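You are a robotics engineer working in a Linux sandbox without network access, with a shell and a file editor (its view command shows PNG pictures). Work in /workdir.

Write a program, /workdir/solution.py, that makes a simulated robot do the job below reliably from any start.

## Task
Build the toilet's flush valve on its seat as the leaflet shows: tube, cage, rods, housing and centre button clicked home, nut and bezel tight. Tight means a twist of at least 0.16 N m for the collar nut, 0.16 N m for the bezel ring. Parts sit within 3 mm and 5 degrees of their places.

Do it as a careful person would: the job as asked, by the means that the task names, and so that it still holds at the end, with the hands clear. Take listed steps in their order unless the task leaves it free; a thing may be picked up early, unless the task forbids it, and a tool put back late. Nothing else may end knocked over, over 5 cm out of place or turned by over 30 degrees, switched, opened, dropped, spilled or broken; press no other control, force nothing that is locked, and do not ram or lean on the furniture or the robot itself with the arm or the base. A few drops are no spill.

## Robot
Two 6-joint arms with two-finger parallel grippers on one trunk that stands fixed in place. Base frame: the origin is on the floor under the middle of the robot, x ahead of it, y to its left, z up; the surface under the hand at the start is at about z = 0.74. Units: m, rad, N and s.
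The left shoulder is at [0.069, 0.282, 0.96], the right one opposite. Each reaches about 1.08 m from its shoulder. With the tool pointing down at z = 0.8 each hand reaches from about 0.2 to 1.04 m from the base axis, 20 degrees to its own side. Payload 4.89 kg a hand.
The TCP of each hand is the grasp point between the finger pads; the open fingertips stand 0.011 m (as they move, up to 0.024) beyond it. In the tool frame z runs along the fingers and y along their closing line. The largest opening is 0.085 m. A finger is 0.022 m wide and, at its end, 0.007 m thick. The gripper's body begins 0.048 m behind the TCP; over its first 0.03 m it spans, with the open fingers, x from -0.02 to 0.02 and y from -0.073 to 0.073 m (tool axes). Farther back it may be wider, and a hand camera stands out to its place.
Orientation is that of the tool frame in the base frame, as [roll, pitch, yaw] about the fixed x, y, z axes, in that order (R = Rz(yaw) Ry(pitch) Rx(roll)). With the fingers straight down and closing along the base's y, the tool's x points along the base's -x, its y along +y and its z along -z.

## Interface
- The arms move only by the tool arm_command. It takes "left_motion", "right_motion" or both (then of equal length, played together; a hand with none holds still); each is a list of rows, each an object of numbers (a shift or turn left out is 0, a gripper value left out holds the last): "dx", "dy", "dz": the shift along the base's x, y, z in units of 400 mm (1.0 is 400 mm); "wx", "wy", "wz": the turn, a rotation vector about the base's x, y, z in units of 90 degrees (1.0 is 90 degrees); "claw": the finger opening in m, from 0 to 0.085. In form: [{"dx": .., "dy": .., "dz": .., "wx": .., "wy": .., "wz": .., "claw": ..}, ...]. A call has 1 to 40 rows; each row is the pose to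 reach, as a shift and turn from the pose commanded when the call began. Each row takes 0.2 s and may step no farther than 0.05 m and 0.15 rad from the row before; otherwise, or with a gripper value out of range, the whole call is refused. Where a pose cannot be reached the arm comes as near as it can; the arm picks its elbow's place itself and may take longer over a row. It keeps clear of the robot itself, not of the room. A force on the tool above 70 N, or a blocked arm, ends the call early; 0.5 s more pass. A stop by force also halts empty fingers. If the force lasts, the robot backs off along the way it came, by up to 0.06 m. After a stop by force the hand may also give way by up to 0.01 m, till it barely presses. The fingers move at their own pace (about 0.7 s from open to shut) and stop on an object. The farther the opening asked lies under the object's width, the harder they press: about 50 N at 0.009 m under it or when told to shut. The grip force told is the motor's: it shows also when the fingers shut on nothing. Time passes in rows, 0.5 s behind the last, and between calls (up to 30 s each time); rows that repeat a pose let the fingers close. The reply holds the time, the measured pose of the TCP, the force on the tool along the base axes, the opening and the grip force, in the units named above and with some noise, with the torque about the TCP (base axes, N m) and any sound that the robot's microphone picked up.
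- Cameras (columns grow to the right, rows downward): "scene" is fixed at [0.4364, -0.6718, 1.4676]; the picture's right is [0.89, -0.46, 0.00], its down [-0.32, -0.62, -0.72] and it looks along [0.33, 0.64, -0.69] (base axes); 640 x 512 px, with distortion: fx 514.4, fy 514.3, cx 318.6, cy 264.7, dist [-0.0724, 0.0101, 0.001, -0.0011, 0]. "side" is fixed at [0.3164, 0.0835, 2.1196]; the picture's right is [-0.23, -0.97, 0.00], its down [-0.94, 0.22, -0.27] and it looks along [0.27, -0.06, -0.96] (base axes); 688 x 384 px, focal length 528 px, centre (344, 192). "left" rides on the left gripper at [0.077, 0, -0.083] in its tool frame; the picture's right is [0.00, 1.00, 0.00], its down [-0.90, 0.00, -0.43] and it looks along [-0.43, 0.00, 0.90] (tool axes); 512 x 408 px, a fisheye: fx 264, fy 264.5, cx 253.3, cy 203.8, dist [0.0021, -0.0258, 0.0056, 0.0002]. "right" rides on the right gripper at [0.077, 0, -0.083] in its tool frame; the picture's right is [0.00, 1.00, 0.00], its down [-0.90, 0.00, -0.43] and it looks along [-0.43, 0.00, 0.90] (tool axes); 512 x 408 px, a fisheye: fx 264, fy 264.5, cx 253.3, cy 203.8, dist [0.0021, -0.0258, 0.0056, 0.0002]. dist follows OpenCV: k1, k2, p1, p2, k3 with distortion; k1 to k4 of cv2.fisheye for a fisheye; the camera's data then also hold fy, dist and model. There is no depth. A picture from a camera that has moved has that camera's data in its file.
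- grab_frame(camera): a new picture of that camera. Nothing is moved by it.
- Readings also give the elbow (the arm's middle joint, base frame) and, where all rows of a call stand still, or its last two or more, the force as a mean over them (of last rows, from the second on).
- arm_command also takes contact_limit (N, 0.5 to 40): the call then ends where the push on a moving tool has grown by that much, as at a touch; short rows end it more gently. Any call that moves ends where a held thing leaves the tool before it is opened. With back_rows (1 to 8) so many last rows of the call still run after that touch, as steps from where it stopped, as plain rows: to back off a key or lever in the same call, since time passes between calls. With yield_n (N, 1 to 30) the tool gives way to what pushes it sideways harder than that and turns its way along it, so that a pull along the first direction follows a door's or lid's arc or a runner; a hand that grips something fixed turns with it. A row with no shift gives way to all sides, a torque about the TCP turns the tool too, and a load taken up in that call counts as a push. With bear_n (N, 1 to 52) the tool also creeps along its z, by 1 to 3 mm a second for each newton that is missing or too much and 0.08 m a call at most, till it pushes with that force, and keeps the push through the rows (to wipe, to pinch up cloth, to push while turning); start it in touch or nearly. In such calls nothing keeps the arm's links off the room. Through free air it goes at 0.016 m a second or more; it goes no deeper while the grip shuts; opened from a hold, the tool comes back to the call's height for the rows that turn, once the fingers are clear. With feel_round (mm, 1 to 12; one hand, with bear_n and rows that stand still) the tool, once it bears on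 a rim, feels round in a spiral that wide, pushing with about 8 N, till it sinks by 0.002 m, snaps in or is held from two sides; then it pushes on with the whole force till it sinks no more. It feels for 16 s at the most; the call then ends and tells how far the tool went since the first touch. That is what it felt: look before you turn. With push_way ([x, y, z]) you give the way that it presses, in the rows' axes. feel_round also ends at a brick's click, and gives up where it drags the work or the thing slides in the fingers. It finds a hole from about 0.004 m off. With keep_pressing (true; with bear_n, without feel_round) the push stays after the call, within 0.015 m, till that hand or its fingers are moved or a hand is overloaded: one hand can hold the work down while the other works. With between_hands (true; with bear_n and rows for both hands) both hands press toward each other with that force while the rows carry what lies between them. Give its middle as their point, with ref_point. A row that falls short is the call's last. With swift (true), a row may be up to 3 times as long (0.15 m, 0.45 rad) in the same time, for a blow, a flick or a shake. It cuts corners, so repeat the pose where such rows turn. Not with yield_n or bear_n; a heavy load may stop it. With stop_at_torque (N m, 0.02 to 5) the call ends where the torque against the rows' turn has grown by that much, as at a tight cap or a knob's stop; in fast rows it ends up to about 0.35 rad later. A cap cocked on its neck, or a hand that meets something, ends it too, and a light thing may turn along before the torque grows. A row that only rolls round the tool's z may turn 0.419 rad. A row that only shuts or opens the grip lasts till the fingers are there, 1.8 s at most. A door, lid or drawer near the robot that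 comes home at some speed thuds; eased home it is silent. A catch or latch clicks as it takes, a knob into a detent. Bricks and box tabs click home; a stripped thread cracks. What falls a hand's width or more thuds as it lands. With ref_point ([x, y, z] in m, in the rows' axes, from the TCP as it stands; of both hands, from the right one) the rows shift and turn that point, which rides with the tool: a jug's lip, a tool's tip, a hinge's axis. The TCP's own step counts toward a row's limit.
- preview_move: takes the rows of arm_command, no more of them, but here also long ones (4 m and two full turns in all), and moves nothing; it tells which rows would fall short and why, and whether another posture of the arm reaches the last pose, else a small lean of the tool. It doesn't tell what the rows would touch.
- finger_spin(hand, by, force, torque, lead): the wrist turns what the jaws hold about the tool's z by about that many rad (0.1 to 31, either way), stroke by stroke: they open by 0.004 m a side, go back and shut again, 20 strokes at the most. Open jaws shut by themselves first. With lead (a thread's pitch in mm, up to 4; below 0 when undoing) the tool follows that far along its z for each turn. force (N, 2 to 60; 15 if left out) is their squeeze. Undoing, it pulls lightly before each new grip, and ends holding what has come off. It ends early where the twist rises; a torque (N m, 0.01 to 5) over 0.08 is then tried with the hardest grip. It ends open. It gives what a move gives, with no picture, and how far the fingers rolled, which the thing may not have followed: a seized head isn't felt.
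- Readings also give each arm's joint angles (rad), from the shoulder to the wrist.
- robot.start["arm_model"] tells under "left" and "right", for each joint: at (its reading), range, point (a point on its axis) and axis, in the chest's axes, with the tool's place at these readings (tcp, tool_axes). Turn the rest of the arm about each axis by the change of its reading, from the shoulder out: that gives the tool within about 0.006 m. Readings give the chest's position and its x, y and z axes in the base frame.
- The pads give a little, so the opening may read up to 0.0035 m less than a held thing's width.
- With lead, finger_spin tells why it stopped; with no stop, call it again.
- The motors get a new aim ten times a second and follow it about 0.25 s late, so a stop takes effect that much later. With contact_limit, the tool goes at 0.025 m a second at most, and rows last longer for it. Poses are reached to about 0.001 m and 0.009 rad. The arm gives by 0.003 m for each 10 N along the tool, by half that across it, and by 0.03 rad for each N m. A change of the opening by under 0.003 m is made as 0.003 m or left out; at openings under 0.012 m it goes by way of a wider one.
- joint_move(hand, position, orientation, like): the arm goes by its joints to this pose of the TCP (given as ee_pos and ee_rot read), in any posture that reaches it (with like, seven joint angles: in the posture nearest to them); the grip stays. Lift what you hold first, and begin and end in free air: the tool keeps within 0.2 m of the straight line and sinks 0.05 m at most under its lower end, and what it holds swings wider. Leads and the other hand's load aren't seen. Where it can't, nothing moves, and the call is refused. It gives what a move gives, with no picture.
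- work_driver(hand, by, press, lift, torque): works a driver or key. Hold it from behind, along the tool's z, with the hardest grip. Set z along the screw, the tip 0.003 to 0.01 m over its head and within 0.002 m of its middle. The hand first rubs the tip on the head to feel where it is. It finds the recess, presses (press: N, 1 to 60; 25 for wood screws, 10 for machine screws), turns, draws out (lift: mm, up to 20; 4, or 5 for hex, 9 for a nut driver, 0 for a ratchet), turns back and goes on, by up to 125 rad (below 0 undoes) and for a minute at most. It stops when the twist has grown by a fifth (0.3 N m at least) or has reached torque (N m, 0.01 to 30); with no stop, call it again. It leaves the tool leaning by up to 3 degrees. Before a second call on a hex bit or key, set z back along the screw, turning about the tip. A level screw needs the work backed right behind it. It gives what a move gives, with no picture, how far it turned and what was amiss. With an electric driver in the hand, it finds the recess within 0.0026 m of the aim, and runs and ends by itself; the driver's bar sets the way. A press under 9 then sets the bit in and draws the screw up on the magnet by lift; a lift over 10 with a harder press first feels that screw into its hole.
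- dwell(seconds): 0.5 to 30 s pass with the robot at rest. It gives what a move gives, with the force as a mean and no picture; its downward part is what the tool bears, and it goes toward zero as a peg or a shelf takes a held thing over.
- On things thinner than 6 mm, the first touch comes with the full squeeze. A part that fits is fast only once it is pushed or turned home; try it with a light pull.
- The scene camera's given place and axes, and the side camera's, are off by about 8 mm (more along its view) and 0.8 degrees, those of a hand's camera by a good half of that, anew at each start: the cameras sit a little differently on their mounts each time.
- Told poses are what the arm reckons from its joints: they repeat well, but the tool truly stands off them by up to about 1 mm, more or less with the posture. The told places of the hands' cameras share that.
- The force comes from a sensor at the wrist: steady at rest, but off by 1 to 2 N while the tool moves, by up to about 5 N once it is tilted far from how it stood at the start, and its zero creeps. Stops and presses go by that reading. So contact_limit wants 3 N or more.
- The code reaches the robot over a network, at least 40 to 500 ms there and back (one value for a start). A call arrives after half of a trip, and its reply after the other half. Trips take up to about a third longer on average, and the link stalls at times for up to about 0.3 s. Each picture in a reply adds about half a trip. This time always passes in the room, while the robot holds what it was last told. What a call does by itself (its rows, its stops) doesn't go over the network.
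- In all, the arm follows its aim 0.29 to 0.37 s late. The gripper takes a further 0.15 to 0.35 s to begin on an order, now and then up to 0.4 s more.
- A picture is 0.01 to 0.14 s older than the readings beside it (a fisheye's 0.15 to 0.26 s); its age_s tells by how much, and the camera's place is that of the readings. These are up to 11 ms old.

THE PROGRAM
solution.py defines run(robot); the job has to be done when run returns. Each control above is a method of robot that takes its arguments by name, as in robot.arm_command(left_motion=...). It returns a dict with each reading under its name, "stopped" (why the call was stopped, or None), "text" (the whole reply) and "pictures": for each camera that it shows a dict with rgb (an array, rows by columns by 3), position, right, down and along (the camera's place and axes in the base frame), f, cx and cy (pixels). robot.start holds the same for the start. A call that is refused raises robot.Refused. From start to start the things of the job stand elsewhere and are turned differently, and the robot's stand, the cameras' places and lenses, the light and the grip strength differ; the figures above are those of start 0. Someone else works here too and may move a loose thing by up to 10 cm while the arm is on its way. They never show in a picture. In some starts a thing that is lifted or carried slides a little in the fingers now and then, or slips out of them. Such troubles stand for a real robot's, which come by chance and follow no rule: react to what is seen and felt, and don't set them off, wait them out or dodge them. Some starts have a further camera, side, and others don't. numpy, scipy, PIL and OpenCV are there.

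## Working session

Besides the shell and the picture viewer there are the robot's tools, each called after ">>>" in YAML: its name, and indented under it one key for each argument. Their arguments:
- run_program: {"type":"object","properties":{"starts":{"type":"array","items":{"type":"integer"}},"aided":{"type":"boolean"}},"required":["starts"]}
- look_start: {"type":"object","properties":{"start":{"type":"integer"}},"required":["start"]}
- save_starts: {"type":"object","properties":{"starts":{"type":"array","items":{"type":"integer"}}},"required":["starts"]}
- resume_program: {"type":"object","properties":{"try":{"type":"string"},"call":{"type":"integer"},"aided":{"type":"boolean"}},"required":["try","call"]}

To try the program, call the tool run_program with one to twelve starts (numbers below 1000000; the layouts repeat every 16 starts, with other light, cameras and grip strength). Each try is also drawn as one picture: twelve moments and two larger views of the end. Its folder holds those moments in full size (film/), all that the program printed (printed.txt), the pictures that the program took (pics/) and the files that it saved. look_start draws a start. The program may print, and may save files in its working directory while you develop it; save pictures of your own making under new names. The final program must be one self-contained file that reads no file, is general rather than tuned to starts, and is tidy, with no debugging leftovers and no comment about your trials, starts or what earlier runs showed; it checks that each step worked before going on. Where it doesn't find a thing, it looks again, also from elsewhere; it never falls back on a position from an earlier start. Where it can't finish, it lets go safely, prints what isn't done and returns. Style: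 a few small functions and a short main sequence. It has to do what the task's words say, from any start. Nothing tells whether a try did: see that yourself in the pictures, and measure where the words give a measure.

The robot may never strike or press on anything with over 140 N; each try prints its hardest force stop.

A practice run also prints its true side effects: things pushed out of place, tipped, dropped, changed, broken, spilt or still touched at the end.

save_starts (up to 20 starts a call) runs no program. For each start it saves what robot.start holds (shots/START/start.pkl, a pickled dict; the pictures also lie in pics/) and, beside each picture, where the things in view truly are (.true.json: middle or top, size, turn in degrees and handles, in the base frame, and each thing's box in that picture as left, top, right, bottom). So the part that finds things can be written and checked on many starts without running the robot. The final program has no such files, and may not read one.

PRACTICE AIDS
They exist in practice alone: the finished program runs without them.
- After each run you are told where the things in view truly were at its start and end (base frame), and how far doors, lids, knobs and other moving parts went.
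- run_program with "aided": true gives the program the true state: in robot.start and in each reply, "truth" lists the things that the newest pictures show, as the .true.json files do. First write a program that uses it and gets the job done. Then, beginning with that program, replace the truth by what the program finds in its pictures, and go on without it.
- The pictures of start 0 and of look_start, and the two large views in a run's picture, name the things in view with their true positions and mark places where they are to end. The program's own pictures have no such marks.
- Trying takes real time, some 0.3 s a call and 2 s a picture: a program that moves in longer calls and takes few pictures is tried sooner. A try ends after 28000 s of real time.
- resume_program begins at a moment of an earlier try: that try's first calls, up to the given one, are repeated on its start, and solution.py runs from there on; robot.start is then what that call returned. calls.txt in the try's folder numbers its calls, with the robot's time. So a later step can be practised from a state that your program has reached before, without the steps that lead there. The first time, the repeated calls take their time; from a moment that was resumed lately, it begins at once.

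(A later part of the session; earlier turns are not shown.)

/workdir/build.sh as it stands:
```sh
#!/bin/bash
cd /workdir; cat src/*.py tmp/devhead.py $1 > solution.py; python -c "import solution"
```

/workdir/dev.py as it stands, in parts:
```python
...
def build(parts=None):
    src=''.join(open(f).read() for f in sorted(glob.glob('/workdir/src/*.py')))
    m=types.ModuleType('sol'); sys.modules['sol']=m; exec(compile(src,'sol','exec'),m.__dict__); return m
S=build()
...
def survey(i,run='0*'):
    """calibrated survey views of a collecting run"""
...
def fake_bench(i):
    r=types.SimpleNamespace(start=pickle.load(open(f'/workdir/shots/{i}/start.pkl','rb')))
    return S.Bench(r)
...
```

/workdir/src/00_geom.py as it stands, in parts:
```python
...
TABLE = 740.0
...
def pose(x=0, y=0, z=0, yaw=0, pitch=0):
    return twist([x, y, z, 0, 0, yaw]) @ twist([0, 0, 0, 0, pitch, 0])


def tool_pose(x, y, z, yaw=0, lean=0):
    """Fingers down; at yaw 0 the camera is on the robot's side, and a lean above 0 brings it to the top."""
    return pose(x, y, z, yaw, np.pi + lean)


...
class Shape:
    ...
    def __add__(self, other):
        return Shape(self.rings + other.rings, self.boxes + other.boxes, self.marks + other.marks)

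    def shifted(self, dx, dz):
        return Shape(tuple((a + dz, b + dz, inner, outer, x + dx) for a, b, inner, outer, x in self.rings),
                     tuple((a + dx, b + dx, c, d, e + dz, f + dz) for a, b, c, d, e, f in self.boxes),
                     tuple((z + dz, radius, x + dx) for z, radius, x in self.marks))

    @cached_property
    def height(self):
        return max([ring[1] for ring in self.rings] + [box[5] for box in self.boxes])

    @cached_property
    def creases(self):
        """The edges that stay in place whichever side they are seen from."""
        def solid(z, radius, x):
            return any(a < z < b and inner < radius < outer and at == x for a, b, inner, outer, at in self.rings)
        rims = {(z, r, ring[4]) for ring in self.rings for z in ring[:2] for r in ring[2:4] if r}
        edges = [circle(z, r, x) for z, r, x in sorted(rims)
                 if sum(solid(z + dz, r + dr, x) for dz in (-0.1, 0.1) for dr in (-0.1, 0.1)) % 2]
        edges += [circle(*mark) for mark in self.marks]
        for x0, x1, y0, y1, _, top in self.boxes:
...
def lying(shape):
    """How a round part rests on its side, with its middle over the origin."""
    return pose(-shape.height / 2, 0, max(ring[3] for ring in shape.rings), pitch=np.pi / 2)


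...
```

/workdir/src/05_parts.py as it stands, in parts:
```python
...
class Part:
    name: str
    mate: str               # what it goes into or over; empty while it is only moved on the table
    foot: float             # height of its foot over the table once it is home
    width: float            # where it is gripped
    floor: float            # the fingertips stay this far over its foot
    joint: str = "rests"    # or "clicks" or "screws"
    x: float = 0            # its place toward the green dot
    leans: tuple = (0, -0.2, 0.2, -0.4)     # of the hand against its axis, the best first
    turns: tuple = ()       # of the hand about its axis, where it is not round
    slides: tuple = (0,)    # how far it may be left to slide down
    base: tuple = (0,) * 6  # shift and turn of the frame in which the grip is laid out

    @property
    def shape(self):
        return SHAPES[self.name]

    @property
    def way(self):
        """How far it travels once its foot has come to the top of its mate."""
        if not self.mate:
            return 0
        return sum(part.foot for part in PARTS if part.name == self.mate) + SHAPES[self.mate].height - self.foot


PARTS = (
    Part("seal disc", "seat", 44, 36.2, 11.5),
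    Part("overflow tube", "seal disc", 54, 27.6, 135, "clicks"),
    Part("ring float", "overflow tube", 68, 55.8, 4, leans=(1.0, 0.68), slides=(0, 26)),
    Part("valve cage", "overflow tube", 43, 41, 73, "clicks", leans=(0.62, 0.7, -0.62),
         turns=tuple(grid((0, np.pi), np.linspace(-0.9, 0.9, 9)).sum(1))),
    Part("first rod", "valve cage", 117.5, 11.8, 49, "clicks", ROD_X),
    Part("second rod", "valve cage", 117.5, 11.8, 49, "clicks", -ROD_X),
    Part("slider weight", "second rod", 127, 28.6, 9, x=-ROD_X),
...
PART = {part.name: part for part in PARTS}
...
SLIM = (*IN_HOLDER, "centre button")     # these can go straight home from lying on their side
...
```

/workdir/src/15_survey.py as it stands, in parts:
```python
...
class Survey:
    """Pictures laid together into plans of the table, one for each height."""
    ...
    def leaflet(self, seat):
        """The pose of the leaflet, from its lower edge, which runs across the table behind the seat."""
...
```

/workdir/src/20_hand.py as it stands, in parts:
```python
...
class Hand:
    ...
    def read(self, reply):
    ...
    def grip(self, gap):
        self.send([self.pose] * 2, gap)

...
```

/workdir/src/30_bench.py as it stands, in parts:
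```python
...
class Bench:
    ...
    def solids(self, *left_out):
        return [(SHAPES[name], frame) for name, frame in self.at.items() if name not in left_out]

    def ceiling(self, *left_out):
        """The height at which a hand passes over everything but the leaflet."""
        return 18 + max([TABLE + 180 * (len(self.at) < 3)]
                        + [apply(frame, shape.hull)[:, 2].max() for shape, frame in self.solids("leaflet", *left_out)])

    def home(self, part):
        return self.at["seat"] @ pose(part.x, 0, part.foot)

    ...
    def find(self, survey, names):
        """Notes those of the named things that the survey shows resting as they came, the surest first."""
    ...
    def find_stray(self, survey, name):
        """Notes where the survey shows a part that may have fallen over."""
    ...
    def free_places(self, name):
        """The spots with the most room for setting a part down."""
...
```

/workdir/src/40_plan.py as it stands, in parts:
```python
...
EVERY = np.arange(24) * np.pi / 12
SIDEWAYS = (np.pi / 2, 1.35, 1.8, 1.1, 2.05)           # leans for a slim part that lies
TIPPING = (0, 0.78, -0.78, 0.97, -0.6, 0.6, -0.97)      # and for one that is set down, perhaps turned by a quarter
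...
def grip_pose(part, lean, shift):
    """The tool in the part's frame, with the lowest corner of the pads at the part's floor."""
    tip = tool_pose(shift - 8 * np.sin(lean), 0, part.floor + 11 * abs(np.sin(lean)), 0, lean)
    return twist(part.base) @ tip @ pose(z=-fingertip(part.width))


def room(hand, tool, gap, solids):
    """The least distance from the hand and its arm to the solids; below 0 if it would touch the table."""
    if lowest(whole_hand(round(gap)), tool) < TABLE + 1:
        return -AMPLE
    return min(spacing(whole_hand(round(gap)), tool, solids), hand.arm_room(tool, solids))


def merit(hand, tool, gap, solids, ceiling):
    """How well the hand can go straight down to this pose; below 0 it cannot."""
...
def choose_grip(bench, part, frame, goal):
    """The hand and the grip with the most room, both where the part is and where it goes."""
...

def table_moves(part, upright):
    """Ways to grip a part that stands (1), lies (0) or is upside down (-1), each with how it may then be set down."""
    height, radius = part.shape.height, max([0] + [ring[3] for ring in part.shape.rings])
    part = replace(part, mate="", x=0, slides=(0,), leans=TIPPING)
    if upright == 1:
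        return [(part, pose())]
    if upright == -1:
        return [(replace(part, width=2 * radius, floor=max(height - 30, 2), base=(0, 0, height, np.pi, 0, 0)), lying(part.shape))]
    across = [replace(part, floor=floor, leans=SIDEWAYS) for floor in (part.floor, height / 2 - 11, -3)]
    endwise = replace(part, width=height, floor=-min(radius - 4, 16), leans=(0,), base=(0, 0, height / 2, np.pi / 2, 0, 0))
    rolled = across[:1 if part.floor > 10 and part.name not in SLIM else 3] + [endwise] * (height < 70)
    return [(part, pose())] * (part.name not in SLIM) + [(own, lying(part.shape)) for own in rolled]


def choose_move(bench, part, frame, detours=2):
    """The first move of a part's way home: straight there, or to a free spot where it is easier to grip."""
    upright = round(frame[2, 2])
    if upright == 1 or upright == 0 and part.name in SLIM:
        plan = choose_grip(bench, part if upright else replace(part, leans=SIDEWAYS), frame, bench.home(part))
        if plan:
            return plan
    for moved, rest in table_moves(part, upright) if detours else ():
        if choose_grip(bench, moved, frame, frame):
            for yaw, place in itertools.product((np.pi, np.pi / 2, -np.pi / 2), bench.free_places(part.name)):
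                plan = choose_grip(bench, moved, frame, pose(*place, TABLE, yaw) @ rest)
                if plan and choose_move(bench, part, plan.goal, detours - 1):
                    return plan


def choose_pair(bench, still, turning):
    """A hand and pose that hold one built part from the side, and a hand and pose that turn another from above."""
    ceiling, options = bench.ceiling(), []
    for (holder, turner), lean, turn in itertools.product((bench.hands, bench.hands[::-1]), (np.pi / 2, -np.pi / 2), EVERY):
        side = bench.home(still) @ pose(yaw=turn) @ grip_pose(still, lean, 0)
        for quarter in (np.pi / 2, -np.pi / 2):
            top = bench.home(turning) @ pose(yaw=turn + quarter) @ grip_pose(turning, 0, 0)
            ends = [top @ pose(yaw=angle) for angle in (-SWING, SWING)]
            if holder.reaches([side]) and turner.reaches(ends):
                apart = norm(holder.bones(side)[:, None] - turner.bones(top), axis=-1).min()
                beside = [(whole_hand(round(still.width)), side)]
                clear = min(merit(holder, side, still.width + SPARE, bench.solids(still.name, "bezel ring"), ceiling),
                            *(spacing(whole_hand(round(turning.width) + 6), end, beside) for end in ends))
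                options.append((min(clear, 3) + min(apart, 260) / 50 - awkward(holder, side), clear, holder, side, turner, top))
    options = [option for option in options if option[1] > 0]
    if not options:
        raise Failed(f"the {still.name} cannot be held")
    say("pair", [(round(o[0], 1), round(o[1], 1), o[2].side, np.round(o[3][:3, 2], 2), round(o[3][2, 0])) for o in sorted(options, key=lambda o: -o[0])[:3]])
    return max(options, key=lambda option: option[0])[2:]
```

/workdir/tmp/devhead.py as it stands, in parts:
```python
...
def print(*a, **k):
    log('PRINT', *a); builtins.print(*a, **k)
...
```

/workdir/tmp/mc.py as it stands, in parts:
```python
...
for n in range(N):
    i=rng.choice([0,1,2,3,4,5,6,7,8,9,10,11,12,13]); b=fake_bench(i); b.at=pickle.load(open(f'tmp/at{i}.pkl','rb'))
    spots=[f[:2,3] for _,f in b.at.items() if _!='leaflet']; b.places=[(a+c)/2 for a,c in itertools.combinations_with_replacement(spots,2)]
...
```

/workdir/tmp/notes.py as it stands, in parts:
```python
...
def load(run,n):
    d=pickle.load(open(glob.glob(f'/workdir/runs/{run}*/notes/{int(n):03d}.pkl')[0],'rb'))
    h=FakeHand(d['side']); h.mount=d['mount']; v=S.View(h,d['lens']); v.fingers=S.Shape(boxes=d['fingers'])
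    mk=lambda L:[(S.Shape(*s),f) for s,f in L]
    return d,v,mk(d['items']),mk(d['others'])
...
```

```bash
cd /workdir; cat > tmp/r2.py <<'EOF'
import sys; sys.path.insert(0,'/workdir')
from dev import *
import itertools
np.set_printoptions(suppress=True,precision=2,linewidth=200)
for i in (13,7,2,8):
  b=fake_bench(i); b.at=pickle.load(open(f'tmp/at{i}.pkl','rb'))
  for name in ('overflow tube','first rod','second rod'):
    p=S.PART[name]
    for q in S.PARTS[:S.PARTS.index(p)]: b.at[q.name]=b.home(q)
    so=b.solids(p.name); out=[]
    for h in b.hands:
      for lean in (1.57,1.35,1.1,0.9):
        ms=[S.merit(h,b.home(p)@S.pose(yaw=t)@S.grip_pose(p,lean,4),p.width+6,so,b.ceiling()) for t in S.EVERY]
        out.append('%s%.1f:%d(%.0f)'%(h.side[0],lean,sum(m>.5 for m in ms),max(ms)))
    f=S.pose(620,250,740,np.pi)@S.lying(p.shape); h=b.hands[0]
    print(i,name,*out, 'pick',[round(max(S.room(h,f@S.pose(yaw=t)@S.grip_pose(p,l,4),p.width+12,[(S.SEAT,b.at['seat'])]) for t in (0,np.pi)),1) for l in (1.57,1.35,1.1,.9)])
EOF
python tmp/r2.py
```

```text
13 overflow tube l1.6:0(-99) l1.4:4(6) l1.1:12(6) l0.9:13(6) r1.6:1(6) r1.4:5(6) r1.1:14(6) r0.9:15(6) pick [12, 12, 12, 12]
13 first rod l1.6:0(-99) l1.4:3(6) l1.1:8(6) l0.9:9(6) r1.6:0(-99) r1.4:2(6) r1.1:6(6) r0.9:7(6) pick [12, -6, -6, -6]
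13 second rod l1.6:0(-99) l1.4:1(6) l1.1:5(6) l0.9:5(6) r1.6:2(6) r1.4:3(6) r1.1:9(6) r0.9:9(6) pick [12, -6, -6, -6]
7 overflow tube l1.6:1(6) l1.4:3(6) l1.1:13(6) l0.9:13(6) r1.6:0(-99) r1.4:2(6) r1.1:11(6) r0.9:12(6) pick [12, 12, 12, 12]
7 first rod l1.6:1(6) l1.4:2(6) l1.1:7(6) l0.9:9(6) r1.6:0(-99) r1.4:1(6) r1.1:5(6) r0.9:5(6) pick [12, -6, -6, -6]
7 second rod l1.6:0(-99) l1.4:1(6) l1.1:6(6) l0.9:6(6) r1.6:0(-99) r1.4:2(6) r1.1:7(6) r0.9:8(6) pick [12, -6, -6, -6]
2 overflow tube l1.6:1(6) l1.4:5(6) l1.1:14(6) l0.9:16(6) r1.6:1(6) r1.4:5(6) r1.1:14(6) r0.9:16(6) pick [12, 12, 12, 12]
2 first rod l1.6:2(6) l1.4:4(6) l1.1:9(6) l0.9:10(6) r1.6:0(-8) r1.4:1(6) r1.1:6(6) r0.9:7(6) pick [12, -6, -6, -6]
2 second rod l1.6:0(-8) l1.4:1(6) l1.1:6(6) l0.9:7(6) r1.6:2(6) r1.4:4(6) r1.1:9(6) r0.9:10(6) pick [12, -6, -6, -6]
8 overflow tube l1.6:7(6) l1.4:10(6) l1.1:22(6) l0.9:22(6) r1.6:2(6) r1.4:7(6) r1.1:17(6) r0.9:19(6) pick [12, 12, 12, 12]
8 first rod l1.6:3(6) l1.4:6(6) l1.1:11(6) l0.9:11(6) r1.6:0(-5) r1.4:2(6) r1.1:6(6) r0.9:8(6) pick [12, -6, -6, -6]
8 second rod l1.6:2(6) l1.4:4(6) l1.1:11(6) l0.9:13(6) r1.6:3(6) r1.4:5(6) r1.1:11(6) r0.9:12(6) pick [12, -6, -6, -6]
```

```bash
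cd /workdir; python - <<'EOF'
s=open('src/05_parts.py').read()
s=s.replace('''    base: tuple''','''    depth: float = 99       # the fingertips go no farther beyond its axis
    base: tuple''')
open('src/05_parts.py','w').write(s)
s=open('src/00_geom.py').read()
s=s.replace('''    @cached_property
    def creases''','''    @cached_property
    def radius(self):
        return max([0] + [ring[3] for ring in self.rings])

    @cached_property
    def creases''').replace("max(ring[3] for ring in shape.rings), pitch","shape.radius, pitch")
open('src/00_geom.py','w').write(s)
s=open('src/40_plan.py').read()
s=s.replace("    tip = tool_pose(shift - 8 * np.sin(lean), 0,","    beyond = min(8 * abs(np.sin(lean)), part.depth - 11 * abs(np.cos(lean)))\n    tip = tool_pose(shift - beyond * np.sign(lean), 0,")
s=s.replace("SIDEWAYS = (np.pi / 2, 1.35, 1.8, 1.1, 2.05)           #","SIDEWAYS = (1.35, np.pi / 2, 1.1, 1.8, 0.9, 2.05)       #")
a=s.index('def table_moves('); b=s.index('def choose_pair(')
s=s[:a]+'''def table_moves(part, upright):
    """Ways to grip a part that stands (1), lies (0) or is upside down (-1), each with how it may then be set down."""
    height, radius = part.shape.height, part.shape.radius
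    part = replace(part, mate="", x=0, slides=(0,), leans=TIPPING)
    if upright == 1:
        return [(part, pose())]
    part = replace(part, depth=radius - 1.6)
    if upright == -1:
        return [(replace(part, width=2 * radius, floor=max(height - 30, 2), base=(0, 0, height, np.pi, 0, 0)), lying(part.shape))]
    floors = (part.floor, height / 2 - 11, -3) if part.width > 2 * radius - 1 else (part.floor,)
    ways = [replace(part, floor=floor, leans=SIDEWAYS) for floor in floors]
    if height < 70:
        ways.append(replace(part, width=height, floor=-min(radius - 4, 16), leans=(0,), base=(0, 0, height / 2, np.pi / 2, 0, 0)))
    return [(part, pose())] * (part.name not in SLIM) + [(way, lying(part.shape)) for way in ways]


def choose_move(bench, part, frame, detours=2):
    """The first move of a part's way home: straight there, or to a free spot where it is easier to grip."""
    upright, slim = round(frame[2, 2]), part.name in SLIM
    if upright == 1 or upright == 0 and slim:
        own = part if upright else replace(part, leans=SIDEWAYS, depth=part.shape.radius - 1.6)
        plan = choose_grip(bench, own, frame, bench.home(part))
        if plan:
            return plan
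    for moved, rest in table_moves(part, upright):
        more = int(rest[2, 2] < 0.5 and not slim)
        if more < detours and choose_grip(bench, moved, frame, frame):
            for yaw, place in itertools.product((np.pi, np.pi / 2, -np.pi / 2), bench.free_places(part.name)):
                plan = choose_grip(bench, moved, frame, pose(*place, TABLE, yaw) @ rest)
                if plan and choose_move(bench, part, plan.goal, more):
                    return plan


'''+s[b:]
open('src/40_plan.py','w').write(s)
EOF
(timeout 550 python tmp/mc.py 1 150 > tmp/o1 2>&1 & timeout 550 python tmp/mc.py 2 150 > tmp/o2 2>&1; wait); cat tmp/o1; grep -v "^(" tmp/o2
```

```text
2 top bridge 1 ['NONE'] [ -36. -117.] near 2 plate 0
('seal disc', 1) {'home': 10}
('overflow tube', 0) {'home': 9, '0>home': 1}
('ring float', 1) {'home': 6}
('valve cage', 1) {'home': 10}
('first rod', 0) {'home': 7, '0>home': 3}
('second rod', 0) {'0>home': 4, 'home': 6}
('slider weight', 1) {'home': 8}
('stop collar', 1) {'home': 6}
('small float', 1) {'home': 7}
('top bridge', 1) {'1>home': 1, 'home': 8, 'NONE': 1}
('collar nut', 1) {'home': 10}
('button housing', 0) {'1>home': 4}
('ring button', 1) {'home': 8}
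('centre button', -1) {'0>home': 7}
('bezel ring', 1) {'home': 7}
('ring float', 0) {'1>home': 4}
('bezel ring', -1) {'0>1>home': 3}
('slider weight', 0) {'1>home': 2}
('stop collar', 0) {'1>home': 4}
('small float', 0) {'1>home': 3}
('button housing', -1) {'0>1>home': 3}
('ring button', -1) {'0>1>home': 1}
('button housing', 1) {'home': 3}
('centre button', 1) {'home': 2}
('ring button', 0) {'1>home': 1}
('centre button', 0) {'home': 1}
```

```bash
cd /workdir; cat > tmp/stray.py <<'EOF'
import sys; sys.path.insert(0,'/workdir')
from dev import *
np.set_printoptions(suppress=True,precision=2,linewidth=200)
for i in map(int,sys.argv[1:]):
    hands,seat,V=survey(i,'008'); views=[v for t,v in V if t=='survey']
    b=fake_bench(i); b.at['seat']=seat; sv=S.Survey(views); b.at['leaflet']=sv.leaflet(seat); t=time.time()
    for _ in range(2): b.find(sv,S.SHAPES)
    print(i,'missing',[k for k in S.SHAPES if k not in b.at],round(time.time()-t),flush=True)
    for p in S.PARTS:
        old=b.at.pop(p.name); t=time.time(); rec=[]
        S.say=lambda *a: rec.append(a[2])
        b.find_stray(sv,p.name); new=b.at.get(p.name)
        print('  ',p.name,'OK' if new is not None and abs(new-old)[:3,2:].max()<2 and new[:3,2]@old[:3,2]>.9 else 'WRONG',[(float(a),u) for a,u,_ in rec[0]],round(time.time()-t),flush=True)
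        b.at[p.name]=old
EOF
(timeout 570 python tmp/stray.py 0 2 > tmp/o1 2>&1 & timeout 570 python tmp/stray.py 5 7 > tmp/o2 2>&1; wait); cat tmp/o1 tmp/o2
```

```text
0 missing [] 21
   seal disc OK [(0.74, 1), (0.35, -1), (0.24, -1), (0.24, -1)] 48
   overflow tube OK [(0.84, 1), (0.24, 0), (0.22, 0), (0.21, 0)] 20
   ring float OK [(0.72, 1), (0.25, 1), (0.2, 0), (0.15, 0)] 12
   valve cage OK [(0.55, 1), (0.15, 0), (0.12, 1), (0.11, 0)] 79
   first rod OK [(0.53, 1), (0.2, 0), (0.16, 0), (0.15, 0)] 11
   second rod OK [(0.48, 1), (0.2, 0), (0.16, 0), (0.15, 0)] 11
   slider weight OK [(0.77, 1), (0.18, 0)] 7
   stop collar OK [(0.68, 1), (0.27, 0), (0.25, 0), (0.17, 0)] 6
   small float OK [(0.74, 1)] 7
   top bridge OK [(0.79, 1), (0.2, 1), (0.19, 1), (0.16, 1)] 1
   collar nut OK [(0.64, 1), (0.2, 1), (0.15, 1), (0.06, 0)] 8
   button housing OK [(0.64, 1), (0.25, -1), (0.21, 0), (0.21, -1)] 34
   ring button OK [(0.35, 1), (0.28, -1), (0.18, 1), (0.17, -1)] 27
   centre button OK [(0.55, 0), (0.32, 0), (0.3, 0), (0.26, 0)] 5
   bezel ring OK [(0.58, 1), (0.32, -1), (0.26, 1), (0.26, -1)] 24
2 missing [] 20
   seal disc OK [(0.74, 1), (0.25, -1), (0.23, -1), (0.2, -1)] 47
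   overflow tube OK [(0.86, 1), (0.29, 0), (0.22, 0), (0.22, 0)] 21
   ring float OK [(0.69, 1), (0.22, 0), (0.19, 0), (0.17, 0)] 12
   valve cage OK [(0.53, 1), (0.13, 0), (0.13, -1), (0.12, 0)] 72
   first rod OK [(0.54, 1), (0.23, 0), (0.22, 0), (0.21, 0)] 11
   second rod OK [(0.6, 1), (0.23, 0), (0.22, 0), (0.21, 0)] 11
   slider weight OK [(0.67, 1), (0.09, 0)] 6
   stop collar OK [(0.57, 1), (0.46, 0), (0.16, 0), (0.14, 0)] 5
   small float OK [(0.77, 1), (0.19, 0)] 6
   top bridge OK [(0.79, 1), (0.19, 1), (0.14, 1), (0.14, 1)] 1
   collar nut OK [(0.66, 1), (0.21, 0), (0.19, 0), (0.18, 0)] 8
5 missing [] 21
   seal disc OK [(0.73, 1), (0.28, -1), (0.23, -1), (0.22, 1)] 50
   overflow tube OK [(0.8, 1), (0.31, 0), (0.23, 0), (0.22, 0)] 20
   ring float OK [(0.69, 1), (0.22, 0), (0.21, 0), (0.16, 0)] 12
   valve cage OK [(0.53, 1), (0.2, 0), (0.14, 0), (0.13, 0)] 79
   first rod OK [(0.53, 1), (0.29, 0), (0.27, 0), (0.26, 0)] 12
   second rod OK [(0.49, 1), (0.29, 0), (0.27, 0), (0.26, 0)] 11
   slider weight OK [(0.78, 1), (0.22, 0)] 7
   stop collar OK [(0.72, 1), (0.24, 0), (0.23, 0), (0.21, 0)] 6
   small float OK [(0.64, 1)] 7
   top bridge OK [(0.58, 1), (0.13, 1)] 1
   collar nut OK [(0.67, 1), (0.35, 0), (0.19, 1), (0.17, 0)] 8
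   button housing OK [(0.44, 1), (0.28, -1), (0.23, -1), (0.21, -1)] 36
   ring button OK [(0.32, 1), (0.24, -1), (0.22, -1), (0.14, 0)] 28
   centre button OK [(0.4, 0), (0.23, 0), (0.22, 0), (0.21, 0)] 5
   bezel ring OK [(0.6, 1), (0.3, -1), (0.27, 1), (0.25, -1)] 25
7 missing [] 20
   seal disc OK [(0.73, 1), (0.27, -1), (0.21, -1), (0.2, -1)] 47
   overflow tube OK [(0.93, 1), (0.22, 0), (0.2, 0), (0.19, 0)] 21
   ring float OK [(0.76, 1), (0.19, 0), (0.19, 1), (0.17, 0)] 11
   valve cage OK [(0.62, 1), (0.15, 0), (0.12, 1), (0.11, -1)] 72
   first rod OK [(0.51, 1), (0.19, 0), (0.15, 0), (0.14, 0)] 11
   second rod OK [(0.41, 1), (0.19, 0), (0.15, 0), (0.14, 0)] 11
   slider weight OK [(0.69, 1), (0.16, 0)] 6
   stop collar OK [(0.74, 1), (0.2, 0), (0.15, 1), (0.12, 1)] 5
   small float OK [(0.75, 1)] 6
   top bridge OK [(0.75, 1), (0.18, 1), (0.17, 1), (0.16, 1)] 1
   collar nut OK [(0.63, 1), (0.13, 1), (0.12, 1), (0.12, 1)] 8
```

```bash
cd /workdir; ./build.sh tmp/none.py; python -m pyflakes solution.py 2>/dev/null | head
```

```text
(no output)
```

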